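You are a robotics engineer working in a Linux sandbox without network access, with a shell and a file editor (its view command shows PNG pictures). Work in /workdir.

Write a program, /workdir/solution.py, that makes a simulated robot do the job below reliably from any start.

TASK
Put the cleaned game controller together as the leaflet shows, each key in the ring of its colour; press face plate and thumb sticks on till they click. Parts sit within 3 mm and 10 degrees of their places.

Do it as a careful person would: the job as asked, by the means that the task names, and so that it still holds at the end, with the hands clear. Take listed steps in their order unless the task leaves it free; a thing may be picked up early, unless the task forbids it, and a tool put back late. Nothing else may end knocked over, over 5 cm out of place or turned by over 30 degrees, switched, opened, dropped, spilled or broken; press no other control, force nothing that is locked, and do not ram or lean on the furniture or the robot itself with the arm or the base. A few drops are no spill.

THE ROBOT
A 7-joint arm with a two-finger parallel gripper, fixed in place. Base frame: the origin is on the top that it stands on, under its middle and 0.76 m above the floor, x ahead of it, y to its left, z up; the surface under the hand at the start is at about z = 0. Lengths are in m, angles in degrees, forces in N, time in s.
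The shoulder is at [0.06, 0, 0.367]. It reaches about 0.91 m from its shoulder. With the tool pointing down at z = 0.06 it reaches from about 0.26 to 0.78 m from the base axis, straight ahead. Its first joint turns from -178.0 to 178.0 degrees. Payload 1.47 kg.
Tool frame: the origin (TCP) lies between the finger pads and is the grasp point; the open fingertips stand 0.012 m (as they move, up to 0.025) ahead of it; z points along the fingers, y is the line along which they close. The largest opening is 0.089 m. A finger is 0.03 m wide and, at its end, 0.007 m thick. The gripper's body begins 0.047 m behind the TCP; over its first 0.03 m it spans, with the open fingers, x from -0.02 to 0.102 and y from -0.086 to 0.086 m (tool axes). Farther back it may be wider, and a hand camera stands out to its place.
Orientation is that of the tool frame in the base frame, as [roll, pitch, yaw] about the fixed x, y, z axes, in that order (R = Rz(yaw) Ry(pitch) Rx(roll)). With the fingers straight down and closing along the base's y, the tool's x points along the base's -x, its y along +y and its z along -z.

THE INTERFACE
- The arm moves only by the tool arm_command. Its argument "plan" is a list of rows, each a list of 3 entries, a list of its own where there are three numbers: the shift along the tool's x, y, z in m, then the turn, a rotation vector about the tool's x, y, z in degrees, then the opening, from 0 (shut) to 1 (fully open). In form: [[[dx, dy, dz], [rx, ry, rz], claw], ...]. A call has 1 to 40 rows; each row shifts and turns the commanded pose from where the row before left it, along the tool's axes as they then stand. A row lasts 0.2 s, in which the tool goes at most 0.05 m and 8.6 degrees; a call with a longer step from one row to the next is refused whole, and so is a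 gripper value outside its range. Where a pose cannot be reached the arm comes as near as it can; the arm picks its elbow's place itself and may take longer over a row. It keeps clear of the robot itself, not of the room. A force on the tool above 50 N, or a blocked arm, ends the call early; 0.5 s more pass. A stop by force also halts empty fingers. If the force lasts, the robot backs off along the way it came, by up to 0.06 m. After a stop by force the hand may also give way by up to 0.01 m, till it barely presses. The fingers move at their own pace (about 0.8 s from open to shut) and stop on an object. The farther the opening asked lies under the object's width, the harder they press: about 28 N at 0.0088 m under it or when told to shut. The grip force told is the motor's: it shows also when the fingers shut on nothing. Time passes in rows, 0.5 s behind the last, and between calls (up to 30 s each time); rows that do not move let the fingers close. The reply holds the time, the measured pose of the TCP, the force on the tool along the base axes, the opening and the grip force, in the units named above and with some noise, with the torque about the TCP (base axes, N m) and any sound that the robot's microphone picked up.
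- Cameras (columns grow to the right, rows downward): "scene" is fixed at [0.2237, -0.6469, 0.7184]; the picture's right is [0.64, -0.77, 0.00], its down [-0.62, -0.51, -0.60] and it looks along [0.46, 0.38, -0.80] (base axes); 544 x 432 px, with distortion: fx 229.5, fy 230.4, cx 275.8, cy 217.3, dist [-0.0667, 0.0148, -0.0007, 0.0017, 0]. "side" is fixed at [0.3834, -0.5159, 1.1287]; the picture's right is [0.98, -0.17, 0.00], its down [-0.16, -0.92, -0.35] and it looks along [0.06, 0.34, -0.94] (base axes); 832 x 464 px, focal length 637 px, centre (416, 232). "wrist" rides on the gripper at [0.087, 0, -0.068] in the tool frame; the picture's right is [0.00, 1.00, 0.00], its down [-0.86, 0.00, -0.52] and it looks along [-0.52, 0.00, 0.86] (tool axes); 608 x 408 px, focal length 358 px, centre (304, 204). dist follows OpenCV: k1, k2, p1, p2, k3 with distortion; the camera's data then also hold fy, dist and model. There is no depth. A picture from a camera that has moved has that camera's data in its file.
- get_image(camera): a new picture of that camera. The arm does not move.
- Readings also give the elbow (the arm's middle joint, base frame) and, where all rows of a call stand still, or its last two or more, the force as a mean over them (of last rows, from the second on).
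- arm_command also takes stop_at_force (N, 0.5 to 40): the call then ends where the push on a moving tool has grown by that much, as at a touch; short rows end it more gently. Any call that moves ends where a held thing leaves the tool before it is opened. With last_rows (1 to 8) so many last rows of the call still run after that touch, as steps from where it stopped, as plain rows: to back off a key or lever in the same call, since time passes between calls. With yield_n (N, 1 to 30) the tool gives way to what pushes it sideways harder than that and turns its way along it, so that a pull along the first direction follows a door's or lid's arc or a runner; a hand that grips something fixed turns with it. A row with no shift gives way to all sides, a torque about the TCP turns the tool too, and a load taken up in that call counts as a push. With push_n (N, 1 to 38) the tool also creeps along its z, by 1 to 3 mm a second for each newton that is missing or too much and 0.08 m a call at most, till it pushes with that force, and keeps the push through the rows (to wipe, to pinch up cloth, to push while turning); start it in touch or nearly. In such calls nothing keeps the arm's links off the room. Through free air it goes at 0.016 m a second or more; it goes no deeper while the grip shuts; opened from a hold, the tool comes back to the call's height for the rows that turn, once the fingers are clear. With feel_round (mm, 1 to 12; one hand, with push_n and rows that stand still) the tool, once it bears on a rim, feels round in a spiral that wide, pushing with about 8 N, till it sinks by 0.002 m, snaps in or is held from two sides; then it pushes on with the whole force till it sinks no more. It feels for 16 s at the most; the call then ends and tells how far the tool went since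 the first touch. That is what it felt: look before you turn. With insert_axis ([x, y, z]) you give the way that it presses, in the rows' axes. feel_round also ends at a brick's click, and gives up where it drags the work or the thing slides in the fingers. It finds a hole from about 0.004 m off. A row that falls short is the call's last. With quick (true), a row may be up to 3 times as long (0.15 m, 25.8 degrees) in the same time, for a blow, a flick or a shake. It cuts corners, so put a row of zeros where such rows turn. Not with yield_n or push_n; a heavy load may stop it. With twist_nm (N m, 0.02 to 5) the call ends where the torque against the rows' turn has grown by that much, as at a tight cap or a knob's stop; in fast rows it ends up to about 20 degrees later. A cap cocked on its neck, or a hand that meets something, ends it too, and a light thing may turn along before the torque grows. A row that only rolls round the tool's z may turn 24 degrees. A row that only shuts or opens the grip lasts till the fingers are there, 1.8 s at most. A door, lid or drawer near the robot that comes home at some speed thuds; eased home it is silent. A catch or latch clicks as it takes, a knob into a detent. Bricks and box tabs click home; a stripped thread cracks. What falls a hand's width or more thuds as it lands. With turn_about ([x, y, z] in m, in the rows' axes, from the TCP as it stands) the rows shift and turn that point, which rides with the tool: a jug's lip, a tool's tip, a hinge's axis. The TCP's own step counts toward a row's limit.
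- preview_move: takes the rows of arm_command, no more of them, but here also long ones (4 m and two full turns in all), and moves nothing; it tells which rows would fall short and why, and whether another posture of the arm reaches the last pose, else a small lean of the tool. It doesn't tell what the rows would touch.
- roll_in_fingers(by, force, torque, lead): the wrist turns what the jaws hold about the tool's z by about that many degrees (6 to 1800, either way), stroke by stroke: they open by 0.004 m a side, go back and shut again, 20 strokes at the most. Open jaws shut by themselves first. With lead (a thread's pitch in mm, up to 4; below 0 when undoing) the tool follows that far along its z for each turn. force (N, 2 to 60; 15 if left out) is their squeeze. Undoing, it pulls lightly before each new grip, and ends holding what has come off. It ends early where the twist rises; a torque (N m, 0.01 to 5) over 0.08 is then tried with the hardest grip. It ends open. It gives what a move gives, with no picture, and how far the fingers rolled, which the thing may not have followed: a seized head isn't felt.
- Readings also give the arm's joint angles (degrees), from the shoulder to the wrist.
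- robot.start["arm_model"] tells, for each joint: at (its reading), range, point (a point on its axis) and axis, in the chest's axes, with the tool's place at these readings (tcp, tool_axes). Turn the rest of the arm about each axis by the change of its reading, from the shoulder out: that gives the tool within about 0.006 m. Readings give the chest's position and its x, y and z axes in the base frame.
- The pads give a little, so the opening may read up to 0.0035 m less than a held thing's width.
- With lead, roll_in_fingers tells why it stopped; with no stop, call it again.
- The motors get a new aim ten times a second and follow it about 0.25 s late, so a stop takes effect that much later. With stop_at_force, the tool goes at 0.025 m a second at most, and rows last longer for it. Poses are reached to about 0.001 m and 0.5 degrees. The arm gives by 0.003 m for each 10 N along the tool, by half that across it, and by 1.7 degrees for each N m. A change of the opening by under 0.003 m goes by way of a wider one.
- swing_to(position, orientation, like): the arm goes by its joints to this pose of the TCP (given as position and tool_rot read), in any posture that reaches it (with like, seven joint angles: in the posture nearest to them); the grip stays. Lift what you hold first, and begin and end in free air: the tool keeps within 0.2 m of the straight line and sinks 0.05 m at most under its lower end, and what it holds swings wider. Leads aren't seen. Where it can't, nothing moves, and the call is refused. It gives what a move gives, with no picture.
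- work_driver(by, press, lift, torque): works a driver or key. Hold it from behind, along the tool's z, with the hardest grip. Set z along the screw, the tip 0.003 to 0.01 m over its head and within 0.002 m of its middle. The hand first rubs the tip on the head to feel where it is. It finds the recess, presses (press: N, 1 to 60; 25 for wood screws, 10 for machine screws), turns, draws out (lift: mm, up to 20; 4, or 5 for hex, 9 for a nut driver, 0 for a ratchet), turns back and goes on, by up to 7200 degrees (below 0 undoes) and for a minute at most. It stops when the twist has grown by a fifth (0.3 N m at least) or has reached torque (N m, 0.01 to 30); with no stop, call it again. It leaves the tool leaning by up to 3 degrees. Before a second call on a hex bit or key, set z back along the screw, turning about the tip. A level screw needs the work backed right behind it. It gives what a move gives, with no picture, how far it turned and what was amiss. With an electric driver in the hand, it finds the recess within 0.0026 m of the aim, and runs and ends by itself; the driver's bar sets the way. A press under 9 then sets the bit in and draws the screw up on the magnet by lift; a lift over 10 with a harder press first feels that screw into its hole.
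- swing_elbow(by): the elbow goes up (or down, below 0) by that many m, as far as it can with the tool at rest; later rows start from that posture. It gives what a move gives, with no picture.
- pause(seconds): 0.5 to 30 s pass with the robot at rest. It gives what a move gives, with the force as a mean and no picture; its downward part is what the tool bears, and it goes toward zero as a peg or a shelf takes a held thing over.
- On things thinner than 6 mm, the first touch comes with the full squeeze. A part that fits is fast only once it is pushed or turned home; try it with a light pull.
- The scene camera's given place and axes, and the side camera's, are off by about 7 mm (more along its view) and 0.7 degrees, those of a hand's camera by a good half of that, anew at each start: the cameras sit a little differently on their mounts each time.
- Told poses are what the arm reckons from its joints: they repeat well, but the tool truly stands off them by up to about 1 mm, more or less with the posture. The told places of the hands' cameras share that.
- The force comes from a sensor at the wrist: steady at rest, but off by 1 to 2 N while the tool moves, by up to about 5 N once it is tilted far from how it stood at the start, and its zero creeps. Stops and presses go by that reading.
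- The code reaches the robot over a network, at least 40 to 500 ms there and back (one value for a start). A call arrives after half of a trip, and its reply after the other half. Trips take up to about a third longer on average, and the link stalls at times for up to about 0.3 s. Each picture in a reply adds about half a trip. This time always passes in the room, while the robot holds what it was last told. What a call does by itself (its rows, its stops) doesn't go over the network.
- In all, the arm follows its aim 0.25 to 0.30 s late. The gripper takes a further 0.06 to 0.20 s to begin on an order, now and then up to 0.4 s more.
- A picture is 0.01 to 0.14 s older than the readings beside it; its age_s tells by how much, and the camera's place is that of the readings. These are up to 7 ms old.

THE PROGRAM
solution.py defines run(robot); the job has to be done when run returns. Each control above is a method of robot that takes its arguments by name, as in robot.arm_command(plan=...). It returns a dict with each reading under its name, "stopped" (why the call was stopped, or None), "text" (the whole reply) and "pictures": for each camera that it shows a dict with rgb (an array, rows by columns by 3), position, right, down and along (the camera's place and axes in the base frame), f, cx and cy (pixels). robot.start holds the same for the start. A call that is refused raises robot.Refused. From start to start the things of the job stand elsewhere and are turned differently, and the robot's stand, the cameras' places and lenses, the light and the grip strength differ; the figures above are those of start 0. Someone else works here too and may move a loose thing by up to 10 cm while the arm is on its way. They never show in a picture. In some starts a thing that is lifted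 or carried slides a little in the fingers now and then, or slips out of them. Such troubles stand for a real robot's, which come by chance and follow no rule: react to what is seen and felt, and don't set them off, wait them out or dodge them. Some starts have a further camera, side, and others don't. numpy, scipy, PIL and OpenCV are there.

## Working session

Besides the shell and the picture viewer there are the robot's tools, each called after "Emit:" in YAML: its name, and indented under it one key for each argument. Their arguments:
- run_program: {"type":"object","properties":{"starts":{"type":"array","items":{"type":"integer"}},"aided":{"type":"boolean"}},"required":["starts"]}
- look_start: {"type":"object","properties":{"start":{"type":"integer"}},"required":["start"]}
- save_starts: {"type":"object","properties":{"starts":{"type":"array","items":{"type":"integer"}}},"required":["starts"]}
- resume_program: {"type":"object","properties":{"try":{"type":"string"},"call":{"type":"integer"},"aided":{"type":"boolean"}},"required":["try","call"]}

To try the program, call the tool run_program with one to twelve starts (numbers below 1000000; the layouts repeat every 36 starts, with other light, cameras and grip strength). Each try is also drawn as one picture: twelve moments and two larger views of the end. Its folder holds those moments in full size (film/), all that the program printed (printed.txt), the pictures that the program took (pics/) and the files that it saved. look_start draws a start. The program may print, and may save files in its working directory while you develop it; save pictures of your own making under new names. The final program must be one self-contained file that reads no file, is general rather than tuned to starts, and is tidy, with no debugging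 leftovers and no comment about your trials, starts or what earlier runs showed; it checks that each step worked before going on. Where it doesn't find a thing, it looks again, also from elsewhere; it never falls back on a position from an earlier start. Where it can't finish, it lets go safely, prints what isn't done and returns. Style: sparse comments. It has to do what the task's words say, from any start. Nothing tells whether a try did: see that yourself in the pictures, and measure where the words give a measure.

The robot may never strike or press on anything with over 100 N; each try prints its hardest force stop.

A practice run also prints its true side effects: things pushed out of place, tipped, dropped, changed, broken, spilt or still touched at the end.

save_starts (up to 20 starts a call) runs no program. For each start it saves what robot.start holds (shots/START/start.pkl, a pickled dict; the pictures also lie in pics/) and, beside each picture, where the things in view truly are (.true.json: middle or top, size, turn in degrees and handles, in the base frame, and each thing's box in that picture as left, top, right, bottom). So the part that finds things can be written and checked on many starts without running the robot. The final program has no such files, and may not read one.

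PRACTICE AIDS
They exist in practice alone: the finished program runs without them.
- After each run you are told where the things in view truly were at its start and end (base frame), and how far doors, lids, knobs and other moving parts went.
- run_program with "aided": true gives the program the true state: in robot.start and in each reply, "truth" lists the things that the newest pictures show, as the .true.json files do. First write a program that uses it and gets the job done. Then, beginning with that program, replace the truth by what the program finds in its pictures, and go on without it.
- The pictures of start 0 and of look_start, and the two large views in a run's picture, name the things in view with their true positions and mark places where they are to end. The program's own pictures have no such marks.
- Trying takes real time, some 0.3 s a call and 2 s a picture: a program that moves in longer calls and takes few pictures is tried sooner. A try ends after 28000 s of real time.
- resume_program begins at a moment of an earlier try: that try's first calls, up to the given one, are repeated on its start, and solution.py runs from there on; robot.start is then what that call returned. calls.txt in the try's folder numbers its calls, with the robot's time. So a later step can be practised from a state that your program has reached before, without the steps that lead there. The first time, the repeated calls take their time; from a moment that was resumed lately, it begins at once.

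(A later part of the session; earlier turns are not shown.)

View /tmp/m.png

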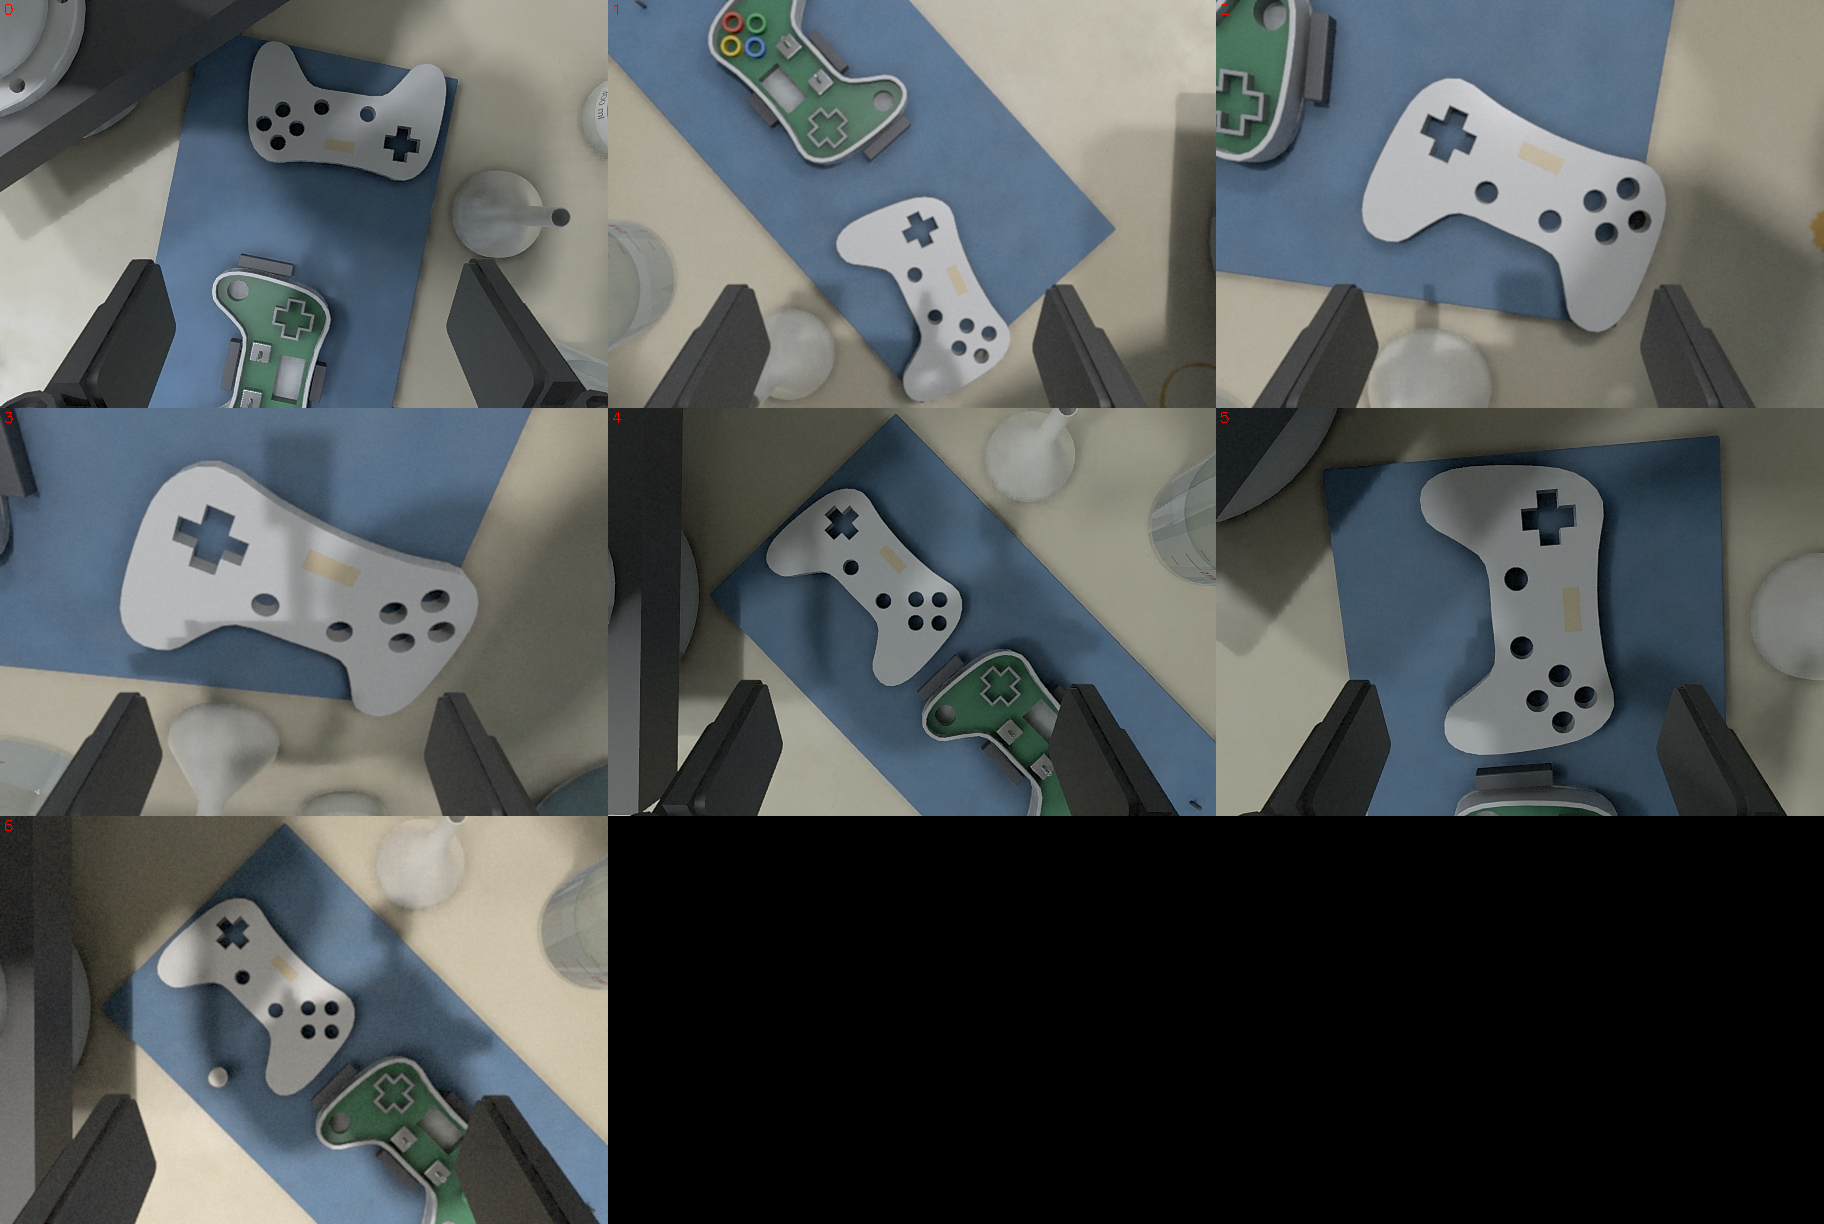

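```bash
cd /workdir; ls; wc -l src/*.py; cat src/a_core.py
```

```text
dev
pics
runs
shots
solution.py
src
start0
  282 src/a_core.py
  181 src/b_vision.py
  142 src/c_things.py
  202 src/d_parts.py
  101 src/f_job.py
  908 total
"""Assembles the game controller: battery, motors, cross key, push keys, face plate, thumb sticks.

Lengths are in mm and angles in degrees; poses are 4x4 matrices.
"""
import functools
import itertools

import cv2
import numpy as np
from scipy.ndimage import gaussian_filter1d
from scipy.optimize import least_squares
from scipy.spatial import cKDTree
from scipy.spatial.transform import Rotation


class Trouble(Exception):
    """A step did not work and may be tried again."""


# ---------------------------------------------------------------- geometry

UP = np.array([0.0, 0.0, 1.0])


def pose(shift=(0, 0, 0), turn=(0, 0, 0)):
    T = np.eye(4)
    T[:3, :3] = Rotation.from_rotvec(np.asarray(turn, float), degrees=True).as_matrix()
    T[:3, 3] = shift
    return T


def inv(T):
    out = np.eye(4)
    out[:3, :3] = T[:3, :3].T
    out[:3, 3] = -T[:3, :3].T @ T[:3, 3]
    return out


def apply(T, points):
    return np.asarray(points, float) @ T[:3, :3].T + T[:3, 3]


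def turn_of(T):
    return Rotation.from_matrix(T[:3, :3]).as_rotvec(degrees=True)


def nudged(T, shift=(0, 0, 0), turn=(0, 0, 0)):
    """T turned about its own origin and shifted, both along the base axes."""
    out = pose(T[:3, 3] + shift, turn)
    out[:3, :3] = out[:3, :3] @ T[:3, :3]
    return out


def offset(A, B):
    """The shift and turn that nudge A onto B."""
    return np.r_[B[:3, 3] - A[:3, 3], turn_of(B @ inv(A))]


def norm(v):
    return np.linalg.norm(v, axis=-1)


def unit(v):
    return v / np.maximum(norm(v), 1e-9)[..., None]


def bearing(v):
    return np.degrees(np.arctan2(v[1], v[0]))


def toward(angle):
    return np.array([np.cos(np.radians(angle)), np.sin(np.radians(angle)), 0.0])


def wrap(angle, period=360):
    return (angle + period / 2) % period - period / 2


def lean_of(T):
    return np.degrees(np.arccos(np.clip(T[2, 2], -1, 1)))


def circle(radius, centre=(0, 0), n=24):
    a = np.arange(n) * 2 * np.pi / n
    return radius * np.c_[np.cos(a), np.sin(a)] + centre


def rectangle(a, b, centre=(0, 0)):
    return np.array([(a, -b), (a, b), (-a, b), (-a, -b)], float) + centre


def plus(a, b, centre=(0, 0)):
    arm = np.array([(a, -b), (a, b), (b, b)], float)
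    quarter = np.array([[0, 1], [-1, 0]])
    return np.vstack([arm @ np.linalg.matrix_power(quarter, k) for k in range(4)]) + centre


def level(outline, z):
    return np.c_[outline, np.full(len(outline), float(z))]


def prism(outline, z0, z1):
    return np.vstack([level(outline, z0), level(outline, z1)])


def corners(box):
    return np.array(list(itertools.product(box[0:2], box[2:4], box[4:6])), float)


def along(loop, spacing, seen=None):
    """Points spread evenly along a closed polyline, or along its image `seen`, and its direction at each."""
    seen = loop if seen is None else seen
    side, lengths = np.roll(loop, -1, 0) - loop, norm(np.roll(seen, -1, 0) - seen)
    ends = np.cumsum(lengths)
    n = max(4, int(round(ends[-1] / spacing)))
    s = (np.arange(n) + 0.5) * ends[-1] / n
    k = np.searchsorted(ends, s)
    return loop[k] + side[k] * (1 - (ends[k] - s) / lengths[k])[:, None], unit(side[k])


def skin(outline, z0, z1, spacing):
    """Points over the sides and the top of an upright convex prism."""
    rim = np.vstack([outline, along(outline, spacing)[0]])
    middle = outline.mean(0)
    rings = int(norm(rim - middle).max() / spacing) + 1
    top = [level(middle + (rim - middle) * k / rings, z1) for k in range(rings)]
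    return np.vstack(top + [level(rim, z) for z in np.linspace(z0, z1, int((z1 - z0) / spacing) + 2)])


# ---------------------------------------------------------------- the arm

SHOULDER = np.array([60.0, 0.0, 367.0])
FULL_OPEN = 88.8
CAMERA_MOUNT = pose((87, 0, -68)) @ pose(turn=(0, 0, 90)) @ pose(turn=(-31.1, 0, 0))
OVERHEAD = 31.1  # the tool's tilt at which its camera looks straight down
LINK_RADIUS = 50.0
LEVERS = np.array([8, 8, 7, 7, 4, 4, 2.0])  # about how far the hand goes for a degree of each joint


def tool_pose(position, heading, tilt=0.0):
    """Fingers down, camera facing `heading`; a positive tilt leans the hand that way too."""
    return pose(position, (0, 0, heading)) @ pose(turn=(0, 180 + tilt, 0))


def heading_of(T):
    return bearing(T[:3, 1]) - 90


def azimuth(T):
    return bearing(T[:3, 3] - SHOULDER)


def line(A, B, step=35.0):
    d = offset(A, B)
    n = int(max(norm(d[:3]) / step, norm(d[3:]) / 7.5)) + 1
    return [nudged(A, d[:3] * k / n, d[3:] * k / n) for k in range(1, n + 1)]


def tip_reach(opening):
    """How far the fingertips stand ahead of the TCP."""
    return np.interp(opening, [0, 15, 27, 40, 53, 62, 71, 80, 88.8],
                     [24.8, 25.3, 25.1, 24.1, 22.3, 20.6, 18.5, 15.7, 12.2])


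def finger_boxes(opening):
    w, tip = opening / 2, tip_reach(opening)
    right = [(-16, 16, w, w + 7, tip - 18, tip), (-16, 16, w, w + 13, tip - 50, tip - 18),
             (-14, 14, w, w + 24, tip - 66, tip - 46)]
    return right + [(a, b, -d, -c, e, f) for a, b, c, d, e, f in right]


def hand_boxes(opening):
    links = 62 + 0.28 * opening
    return np.array(finger_boxes(opening) + [
        (-14, 14, -links, links, -100, -42), (-24, 24, -52, 52, -85, -47), (-38, 38, -55, 55, -150, -85),
        (-60, -30, -24, 24, -128, -83), (30, 90, -8, 8, -130, -85), (73, 113, -16, 16, -102, -58),
        (-46, 46, -62, 62, -180, -150), (-48, 48, -48, 48, -295, -180)])


class Chain:
    """The arm's kinematics; each method takes or gives one posture a row."""

    def __init__(self, start):
        model, chest = start["arm_model"], np.array(start["chest position"]) * 1000
        self.at, self.limits = np.array(model["at"]), np.array(model["range"])
        self.points, self.axes = np.array(model["point"]) * 1000 + chest, unit(np.array(model["axis"]))
        self.tool = pose(np.array(model["tcp"]) * 1000 + chest)
        self.tool[:3, :3] = Rotation.from_matrix(np.array(model["tool_axes"]).T).as_matrix()

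    def place(self, joints):
        """The tool's poses, and a point on each joint's axis with its direction."""
        n = len(joints)
        turns = (self.axes * (joints - self.at)[..., None]).reshape(-1, 3)
        turns = Rotation.from_rotvec(turns, degrees=True).as_matrix().reshape(n, 7, 3, 3)
        T, points, axes = np.tile(np.eye(4), (n, 1, 1)), np.empty((n, 7, 3)), np.empty((n, 7, 3))
        for k, (point, axis) in enumerate(zip(self.points, self.axes)):
            points[:, k], axes[:, k] = T[:, :3, :3] @ point + T[:, :3, 3], T[:, :3, :3] @ axis
            T[:, :3, :3] = T[:, :3, :3] @ turns[:, k]
            T[:, :3, 3] = points[:, k] - T[:, :3, :3] @ point
        return T @ self.tool, points, axes

    def links(self, joints):
        """Centres of balls that cover the elbow, the forearm and the wrist."""
        _, points, axes = self.place(joints)
        elbow, wrist, hinge, forearm = points[:, 3], points[:, 5], axes[:, 3], axes[:, 4]
        return np.stack([elbow + 15 * hinge, elbow - 75 * hinge, wrist - 230 * forearm - 60 * hinge,
                         wrist - 230 * forearm, wrist - 120 * forearm, wrist + 20 * axes[:, 5],
                         wrist - 45 * axes[:, 5], points[:, 6] - 97 * axes[:, 6]], 1)

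    def postures(self, goal):
        """Postures that put the tool at the goal, for a range of settings of the last joint."""
        twist = np.r_[-24:25:4, 30:131:10, -130:-29:10]
        out = bearing(apply(goal, (0, 0, -247)) - SHOULDER)
        joints = np.array([out, 25, 0, 140, 0, 25, 180 + out - heading_of(goal)]) \
            + np.outer(twist, (-0.5, 0, 0.4, 0, -0.7, 0, 1))
        for _ in range(16):
            T, points, axes = self.place(joints)
            turn = Rotation.from_matrix(goal[:3, :3] @ T[:, :3, :3].transpose(0, 2, 1)).as_rotvec(degrees=True)
            error = np.c_[goal[:3, 3] - T[:, :3, 3], 4 * turn]
            J = np.dstack([np.radians(np.cross(axes, T[:, None, :3, 3] - points)), 4 * axes])[:, :6]
            step = np.linalg.solve(J @ J.transpose(0, 2, 1) + 0.002 * np.eye(6), J @ error[..., None])[..., 0]
            joints[:, :6] += step / np.maximum(1, np.abs(step).max(1, keepdims=True) / 25)
        joints = wrap(joints[norm(error) < 0.2])
        flipped = np.abs(joints[:, 2]) > 90
        joints[flipped] = wrap(joints[flipped] * (1, -1, 1, 1, 1, 1, 1) + (180, 0, 180, 0, 0, 0, 0))
        inside = (joints > self.limits[:, 0] + 5) & (joints < self.limits[:, 1] - 5)
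        return joints[inside.all(1) & (joints[:, 3] > 45) & (joints[:, 5] < 115)]


class Arm:
    def __init__(self, robot):
        self.robot, self.chain = robot, Chain(robot.start)
        self.read(robot.start)
        self.asked = self.opening

    def read(self, reply):
        self.reply = reply
        self.tool = pose(np.array(reply["position"]) * 1000)
        self.tool[:3, :3] = Rotation.from_euler("xyz", reply["tool_rot"], degrees=True).as_matrix()
        self.opening = reply["width"] * 1000
        self.joints = np.array(reply["joint angles"])
        return reply

    def swing(self, joints):
        """Goes by the joints, in legs short enough to stay on the straight way between the postures."""
        first, legs = self.joints, int(np.abs(joints - self.joints)[:6].max() / 45) + 1
        for like in np.linspace(first, joints, legs + 1)[1:]:
            T = self.chain.place(like[None])[0][0]
            angles = Rotation.from_matrix(T[:3, :3]).as_euler("xyz", degrees=True)
            reply = self.read(self.robot.swing_to(position=(T[:3, 3] / 1000).tolist(), orientation=angles.tolist(),
                                                  like=like.tolist()))
            if reply["stopped"]:
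                raise Trouble(reply["stopped"])

    def rows(self, poses):
        claw = float(np.clip(self.asked / FULL_OPEN, 0, 1))
        steps = [inv(A) @ B for A, B in zip([self.tool] + poses, poses)]
        return [[(S[:3, 3] / 1000).tolist(), turn_of(S).tolist(), claw] for S in steps]

    def follow(self, poses, **guards):
        """Moves through the poses; tells whether a guard ended the move at a touch."""
        rows = self.rows(poses)
        for k in range(0, len(rows), 40):
            reply = self.read(self.robot.arm_command(plan=rows[k:k + 40], **guards))
            stopped = reply["stopped"]
            if stopped and guards and "as was asked" in stopped:
                return True
            if stopped:
                raise Trouble(stopped)
            if "out of reach" in reply["text"] and norm(offset(self.tool, poses[:k + 40][-1])[:3]) > 4:
                raise Trouble("a pose is out of reach")
        return False

    def straight(self, goal, step=35.0, **guards):
        return self.follow(line(self.tool, goal, step), **guards)

    def shift(self, by, step=35.0, **guards):
        return self.straight(nudged(self.tool, by), step, **guards)

    def grip(self, opening):
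        self.asked = opening
        self.follow([self.tool] * 3)
```

```bash
cd /workdir; cat src/b_vision.py src/c_things.py
```

```text
# ---------------------------------------------------------------- pictures and edge fitting

def sample(image, pixels, border=0):
    pixels = np.asarray(pixels, np.float32)
    return cv2.remap(image, pixels[..., 0], pixels[..., 1], cv2.INTER_LINEAR, borderValue=border)


def edge_field(rgb):
    """The directions of a picture's edges as doubled angles; weak edges and soft shadows count less."""
    fine, soft = (np.gradient(cv2.GaussianBlur(np.log(rgb + 30), (0, 0), blur), axis=(0, 1)) for blur in (0.9, 2.5))
    sharp = (np.hypot(*map(norm, fine)) - np.hypot(*map(norm, soft))).clip(0)[..., None] ** 2
    dy, dx = fine
    field = unit(np.dstack([(dx * dx - dy * dy).sum(2), (2 * dx * dy).sum(2)])) * sharp / (sharp + 0.016 ** 2)
    return cv2.GaussianBlur(np.float32(field), (0, 0), 0.6)


class Picture:
    """A wrist picture with the tool pose at which it was taken."""

    def __init__(self, data, tool, opening, mount):
        self.rgb = np.asarray(data["rgb"], np.float32)
        self.f, self.centre = data["f"], np.array([data["cx"], data["cy"]])
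        self.tool, self.opening = tool, opening
        self.field, self.contrast = edge_field(self.rgb), None
        self.use_mount(mount)

    def use_mount(self, mount):
        self.camera = self.tool @ mount
        self.to_camera = inv(self.camera)
        self.eye = self.camera[:3, 3]
        self.fingers = self.mask([apply(self.tool, corners(b)) for b in finger_boxes(self.opening)], 2)

    def project(self, points):
        p = apply(self.to_camera, points)
        return self.centre + self.f * p[..., :2] / np.maximum(p[..., 2:], 5.0)

    def normals(self, points, tangents):
        return unit((self.project(points + 0.1 * tangents) - self.project(points))[:, ::-1] * (-1, 1))

    def on_level(self, pixel, z):
        ray = (pixel - self.centre) / self.f @ self.camera[:3, :2].T + self.camera[:3, 2]
        return self.eye + ray * (z - self.eye[2]) / np.minimum(ray[..., 2:], -0.01)

    def mask(self, pieces, grow=0):
        """The pixels covered by convex pieces."""
        out = np.zeros(self.rgb.shape[:2], np.uint8)
        for piece in pieces:
            ahead = piece[apply(self.to_camera, piece)[:, 2] > 20]
            if len(ahead) > 2:
                cv2.fillConvexPoly(out, cv2.convexHull(np.round(self.project(ahead) * 8).astype(np.int32)), 1, shift=3)
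        return cv2.dilate(out, np.ones((2 * grow + 1,) * 2, np.uint8)) > 0

    def shows(self, pixels, hidden=None):
        hidden = self.fingers if hidden is None else hidden | self.fingers
        h, w = hidden.shape
        u, v = np.round(pixels).astype(int).T
        inside = (u > 3) & (u < w - 4) & (v > 3) & (v < h - 4)
        return inside & ~hidden[v.clip(0, h - 1), u.clip(0, w - 1)]

    def profiles(self, pixels, normals, steps):
        at = (pixels[:, None] + steps[:, None] * normals[:, None]).astype(np.float32)
        return cv2.remap(self.rgb, at[..., 0], at[..., 1], cv2.INTER_CUBIC, borderMode=cv2.BORDER_REPLICATE)


def find_edges(shape, picture, pixels, normals, reach):
    """Distance along each normal to the best edge within reach, and that edge's strength."""
    steps = np.arange(-reach - 2, reach + 2.01, 0.25)
    slope = shape.slope(picture.profiles(pixels, normals, steps))
    peak = (slope >= np.roll(slope, 1, 1)) & (slope >= np.roll(slope, -1, 1)) & (np.abs(steps) <= reach)
    score = np.where(peak, slope * np.exp(-0.5 * (steps / reach) ** 2), 0)
    row, i = np.arange(len(pixels)), score.argmax(1).clip(1, len(steps) - 2)
    a, b, c = slope[row, i - 1], slope[row, i], slope[row, i + 1]
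    return steps[i] + 0.125 * ((a - c) / np.minimum(a - 2 * b + c, -1e-6)).clip(-1, 1), score[row, i]


def fit(shape, start, pictures, spread, reaches=(4, 3, 2, 1.5, 1.5), hide=(), axes=np.eye(3)):
    """Moves a shape from its start pose onto the edges in the pictures.

    `spread` says how far it may shift and turn along `axes`, `hide` lists pieces that may cover it.
    Gives the pose and the share of the shape's edges that were found there.
    """
    T, share = start, 0.0
    basis = np.kron(np.eye(2), axes)
    prior = basis @ np.diag(1 / np.square(np.asarray(spread, float))) @ basis.T
    hidden = [p.mask(hide, 2) for p in pictures]
    for reach in reaches:
        slopes, gaps, found = [], [], []
        for picture, covered in zip(pictures, hidden):
            points, normals = shape.edges(T, picture)
            seen = picture.shows(picture.project(points), covered)
            if seen.sum() < 4:
                continue
            points, normals = points[seen], normals[seen]
            pixels = picture.project(points)
            gap, strength = find_edges(shape, picture, pixels, normals, reach)
            rate = np.stack([((picture.project(points + 0.1 * e) - pixels) * normals).sum(1) * 10
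                             for e in np.eye(3)], 1)
            slopes.append(np.c_[rate, np.radians(np.cross(points - T[:3, 3], rate))])
            gaps.append(gap)
            found.append(strength > 1)
        if sum(map(len, gaps)) < 12:
            return T, 0.0
        J, gap, found = np.vstack(slopes), np.concatenate(gaps), np.concatenate(found)
        drift, step = offset(start, T), np.zeros(6)
        for scale in np.geomspace(reach, 0.15 * reach, 6):
            weight = found / (1 + ((gap - J @ step) / scale) ** 2) / (0.5 * reach) ** 2
            step = np.linalg.solve(J.T @ (J * weight[:, None]) + prior, J.T @ (gap * weight) - prior @ drift)
        T = nudged(T, step[:3], step[3:])
        share = np.mean(found & (np.abs(gap - J @ step) < 0.6))
    return T, share


class Face:
    """The bright top of the shell or the plate, given as loops with the bright side on their left."""

    def __init__(self, loops, spacing=2.0):
        self.points, self.tangents = (np.vstack(x) for x in zip(*(along(loop, spacing) for loop in loops)))

    def edges(self, T, picture):
        points = apply(T, self.points)
        return points, picture.normals(points, self.tangents @ T[:3, :3].T)

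    @staticmethod
    def slope(colours):
        return -gaussian_filter1d(colours.max(2), 2, axis=1, order=1) / 0.7


def find_drawing(picture, drawing, z):
    """Where a flat coloured drawing (2 mm a pixel) lies at height z, and how well it matches."""
    def tone(rgb):
        logs = np.log(rgb + 8)
        grey = logs.mean(2)
        return np.dstack([logs - grey[..., None], 0.3 * (grey - cv2.GaussianBlur(grey, (0, 0), 8))])

    middle = picture.on_level(picture.centre, z)
    grid = (np.arange(340) - 170) * 2.0
    pixels = picture.project(middle + np.dstack(np.meshgrid(grid, grid) + (np.zeros((340, 340)),)))
    top_view = tone(sample(cv2.GaussianBlur(picture.rgb, (0, 0), 0.8), pixels, (90, 90, 90)))
    drawing, half = tone(drawing), (len(drawing) - 1) / 2
    best = []
    for yaw in range(0, 360, 4):
        turned = cv2.warpAffine(drawing, cv2.getRotationMatrix2D((half, half), -yaw, 1), drawing.shape[:2],
                                borderMode=cv2.BORDER_REPLICATE)
        _, match, _, at = cv2.minMaxLoc(cv2.matchTemplate(top_view, turned, cv2.TM_CCOEFF_NORMED))
        best.append((match, yaw, *at))
    match, yaw, u, v = max(best)
    return pose(middle * (1, 1, 0) + (2 * (u + half - 170), 2 * (v + half - 170), 0), (0, 0, yaw)), match


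def find_mat(pictures):
    """The rough pose of the blue mat from pictures with told camera places, and how much of it shows."""
    grid = np.dstack(np.meshgrid(np.arange(-200, 1000, 5.0), np.arange(-750, 750, 5.0), 6.0))
    blue = np.zeros(grid.shape[:2], np.float32)
    for data in pictures:
        p = (grid - np.array(data["position"]) * 1000) @ np.array([data["right"], data["down"], data["along"]]).T
        ray = (p[..., :2] / np.maximum(p[..., 2:], 1)).clip(-2, 2)
        k1, k2 = data.get("dist", (0, 0))[:2]
        square = norm(ray)[..., None] ** 2
        pixels = (data["cx"], data["cy"]) + data["f"] * ray * (1 + k1 * square + k2 * square ** 2)
        logs = np.log(sample(cv2.GaussianBlur(np.float32(data["rgb"]), (0, 0), 1), pixels) + 8)
        blue = np.maximum(blue, ((logs[..., 2] - logs[..., 0] - 0.3) / 0.25).clip(0, 1))
    best = []
    for yaw in range(0, 180, 2):
        stencil = np.zeros((141, 141), np.float32)
        for grow, value in ((35, -2), (0, 1)):
            outline = apply(pose(turn=(0, 0, yaw)), level(rectangle(270 + grow, 110 + grow), 0))[:, :2]
            cv2.fillPoly(stencil, [np.round(outline / 5 + 70).astype(np.int32)], value)
        _, match, _, at = cv2.minMaxLoc(cv2.filter2D(blue, -1, stencil, borderType=cv2.BORDER_CONSTANT))
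        best.append((match / np.sum(stencil > 0), yaw, *at))
    match, yaw, u, v = max(best)
    facing_robot = grid[v, u] @ toward(yaw + 90) > 0
    return pose(grid[v, u], (0, 0, yaw if facing_robot else yaw - 180)), match


def draw(patches):
    image = np.full((360, 360, 3), (55, 85, 120), np.uint8)
    for outline, colour in patches:
        cv2.fillPoly(image, [np.round(outline * 2 + 179.5).astype(np.int32)], colour)
    return cv2.resize(image, (90, 90), interpolation=cv2.INTER_AREA).astype(np.float32)


# ---------------------------------------------------------------- the controller
# The shell's frame: origin under its middle, x toward the push keys, y away from the grips.

HALF_OUTLINE = np.array([
    (0, -15.6), (19.7, -15.6), (28.1, -16.8), (33.6, -20.3), (39.2, -27.3), (43.1, -32.8), (48.6, -41.3),
    (53.0, -45.8), (58.4, -47.8), (64.7, -48.3), (70.0, -46.7), (73.8, -43.2), (76.9, -37.5), (78.8, -30.0),
    (79.4, -20.3), (79.3, -14.1), (78.8, -3.7), (77.6, 8.5), (76.5, 16.9), (74.8, 26.0), (71.9, 34.0),
    (67.6, 40.5), (62.4, 45.2), (55.9, 48.0), (48.1, 47.9), (39.8, 46.0), (30.0, 44.0), (20.1, 43.1),
    (9.7, 42.3), (0, 42.1)])
OUTLINE = np.vstack([HALF_OUTLINE, HALF_OUTLINE[-2:0:-1] * (-1, 1)])
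RIM_POINTS, RIM_TANGENTS = along(OUTLINE, 3.0)
INNER_RIM = RIM_POINTS + 2.75 * RIM_TANGENTS[:, ::-1] * (-1, 1)
RINGS = [(36.5, 19.15), (63.5, 19.15), (50.0, 32.65), (50.0, 5.65)]
POSTS = [(-19.0, -0.85), (19.0, -0.85)]
WELLS = [(-62.0, -28.9), (62.0, -28.9)]
BAY, CROSS = (0.0, 25.0), (-50.0, 19.15)
MAT_TOP, BOARD, RIM, PLATE_THICK = 6.0, 12.0, 18.0, 9.0

SHELL = Face([level(OUTLINE, RIM), level(INNER_RIM[::-1], RIM),
              level(plus(15.8, 7.0, CROSS), 17.6), level(plus(13.95, 5.1, CROSS)[::-1], 17.6)]
             + [level(circle(7.7, c), 17.7) for c in RINGS] + [level(circle(5.65, c)[::-1], 17.7) for c in RINGS]
             + [level(rectangle(7.1, 7.1, c), 17.4) for c in POSTS])
PLATE_HOLES = [circle(6.5, c) for c in RINGS + POSTS] + [plus(14.55, 5.73, CROSS)]
PLATE = Face([level(OUTLINE, PLATE_THICK)] + [level(hole[::-1], PLATE_THICK) for hole in PLATE_HOLES])
SHELL_DRAWING = draw([(OUTLINE, (165, 165, 165)), (INNER_RIM, (45, 95, 55))]
                     + [(rectangle(7, 7, c), (165, 165, 165)) for c in POSTS]
                     + [(rectangle(18, 10, BAY), (100, 100, 100))] + [(circle(8.5, c), (90, 90, 90)) for c in WELLS])
PLATE_DRAWING = draw([(OUTLINE, (165, 165, 165))] + [(hole, (30, 45, 65)) for hole in PLATE_HOLES])


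# ---------------------------------------------------------------- the bench
# Its frame is the shell's as that lies in its jig, with the origin on the mat.

MAT = rectangle(270, 110, (0, 6))
SHELF_FRONT, SHELF_UNDERSIDE, WALL_RAIL = -18.0, 694.0, 285.0
BENCH_FRONT = -350.0
RACK, RACK_TOP = rectangle(71, 11.5, (182, -58.7)), 5.0
RACK_HOLES = np.array([(x, -58.7) for x in (125, 163, 201, 239)])
PEGS = [skin(circle(1.5, c, 4), 0, 10, 3) for c in ((135, 66), (185, 66))]
JIG = [skin(rectangle(*size), 0, 10, 3) for size in
       ((5, 22.5, (-85, -10.5)), (5, 22.5, (85, -10.5)), (15, 5.5, (0, 49)), (20, 5, (0, -21)))]
FURNISHINGS = [points - MAT_TOP * UP for points in (
    np.vstack([[(x, -35 + 0.57 * z, z) for x in np.arange(285, 700, 12) for z in np.linspace(0, 265, 28)],  # leaflet
               [(285, y, z) for z in np.linspace(0, 265, 28) for y in np.arange(-35 + 0.57 * z, 160, 10)]]),
    skin(rectangle(90, 62, (-5, 241)), 0, 147, 15),  # jug
    skin(circle(38, (-165, 181)), 0, 12, 12), skin(circle(18, (-165, 181)), 0, 90, 12),  # funnel
    skin(circle(45, (-235, 281)), 0, 185, 15), skin(circle(135, (-400, 221)), 0, 100, 20),  # soap, bowl
    skin(rectangle(85, 100, (245, 236)), 0, 21, 10))]  # scale
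ROBOT_BASE = [skin(rectangle(142, 172, (0, 30)), 68, 100, 12), skin(circle(70, (60, 0)), 100, 420, 20),
              skin(circle(135), 0, 68, 20), skin(circle(32, (-85, 174)), 100, 900, 25)]


def ground_at(bench, points):
    """The height of the bench top, the mat or the rack under each point."""
    p = apply(inv(bench), points)[..., :2]
    on_mat, on_rack = (((p > box[3]) & (p < box[1])).all(-1) for box in (MAT, RACK))
    in_hole = norm(p[..., None, :] - RACK_HOLES).min(-1) < 6.5
    return bench[2, 3] + MAT_TOP * (on_mat - 1) + RACK_TOP * (on_rack & ~in_hole)


class Room:
    """Obstacles as points, each with the margin that the hand keeps from it."""

    def __init__(self, bench, things=()):
        self.bench = bench
        groups = [(apply(bench, np.vstack(FURNISHINGS)), 7), (np.vstack(ROBOT_BASE), 10),
                  (apply(bench, np.vstack(PEGS + JIG + [skin(RACK, 0, RACK_TOP, 3), level(along(MAT, 3)[0], 0)])), 1), *things]
        self.points = np.vstack([g for g, _ in groups])
        self.margins = np.concatenate([np.full(len(g), m) for g, m in groups])
        self.large = cKDTree(np.vstack([g for g, _ in groups[:2]]))

    def clearance(self, tool, opening, load=()):
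        """The room round the hand, and round the boxes that bound its load."""
        boxes = np.vstack([hand_boxes(opening), *load])
        ends = apply(tool, np.vstack([corners(b) for b in boxes]))
        ground = ends[:, 2] - ground_at(self.bench, ends)
        least = min(20.0, ground.min(), WALL_RAIL + 40 - apply(inv(self.bench), ends)[:, 1].max())
        near = ((self.points > ends.min(0) - 30) & (self.points < ends.max(0) + 30)).all(1)
        p, margins = apply(inv(tool), self.points[near]), self.margins[near]
        for box in boxes if len(p) else ():
            beyond = np.maximum(box[0::2] - p, p - box[1::2])
            least = min(least, (norm(beyond.clip(0)) + beyond.max(1).clip(None, 0) - margins).min())
        return least

    def headroom(self, links):
        """The room round the arm's links, for each posture."""
        p = apply(inv(self.bench), links)
        beyond = (SHELF_FRONT, SHELF_UNDERSIDE) - p[..., 1:]
        shelf = norm(beyond.clip(0)) + beyond.max(-1).clip(None, 0)
        return np.min([shelf, WALL_RAIL - p[..., 1], self.large.query(links)[0]], axis=(0, 2)) - LINK_RADIUS


def strain(joints):
    """How twisted or near its limits a posture is."""
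    size = np.abs(joints)
    return (size - (0, 0, 0, 168, 0, 0, 160)).clip(0) @ (0, 0, 0.3, 2, 0.1, 0, 0.5) + (size[..., 4] - 70).clip(0)


def postures_for(arm, goal, room):
    """Postures at the goal that keep the links clear, the easiest first."""
    joints = arm.chain.postures(goal)
    if not len(joints):
        return joints
    headroom = room.headroom(arm.chain.links(joints))
    order = np.argsort(strain(joints) + 2 * (45 - headroom).clip(0))
    return joints[order[headroom[order] > 20]]


def route(arm, goal, room, load=()):
    """Postures to pass through on a clear way to the goal posture, or None."""
    nodes = [arm.joints, goal]
    opening = max(arm.opening, arm.asked)
    ends = arm.chain.place(np.array(nodes))[0]
    hand_needs = min(7.0, *(room.clearance(T, opening, load) - 0.5 for T in ends))
    links_need = min(20.0, room.headroom(arm.chain.links(np.array(nodes))).min() - 2)

    @functools.cache
    def clear(a, b):
        way = np.linspace(nodes[a], nodes[b], int(np.abs((nodes[b] - nodes[a]) * LEVERS).max() / 14) + 3)
        return (room.headroom(arm.chain.links(way)).min() >= links_need
                and all(room.clearance(T, opening, load) >= hand_needs for T in arm.chain.place(way)[0]))

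    def length(path):
        return sum(60 + norm((nodes[b] - nodes[a]) * LEVERS) for a, b in zip(path, path[1:]))

    if clear(0, 1):
        return [goal]
    front = bearing(apply(room.bench, (60, -150, 0)) - SHOULDER)
    for T in ends:
        stops = [nudged(T, rise * UP) for rise in (20, 50, 110)]
        for angle, z in itertools.product((front, azimuth(T)), (max(T[2, 3], 90), 210)):
            stops.append(tool_pose(SHOULDER * (1, 1, 0) + 350 * toward(angle) + z * UP,
                                   heading_of(T) + angle - azimuth(T)))
        nodes += [joints for stop in stops for joints in postures_for(arm, stop, room)[:1]]
    nodes += [np.r_[max(nodes[k][0] - away, -170), nodes[k][1:]] for k in (0, 1) for away in (30, 60)]
    paths = [(0, *via, 1) for n in (1, 2, 3) for via in itertools.permutations(range(2, len(nodes)), n)]
    for path in sorted(paths, key=length):
        if all(clear(*sorted(leg)) for leg in zip(path, path[1:])):
            return [nodes[k] for k in path[1:]]
    return None
```

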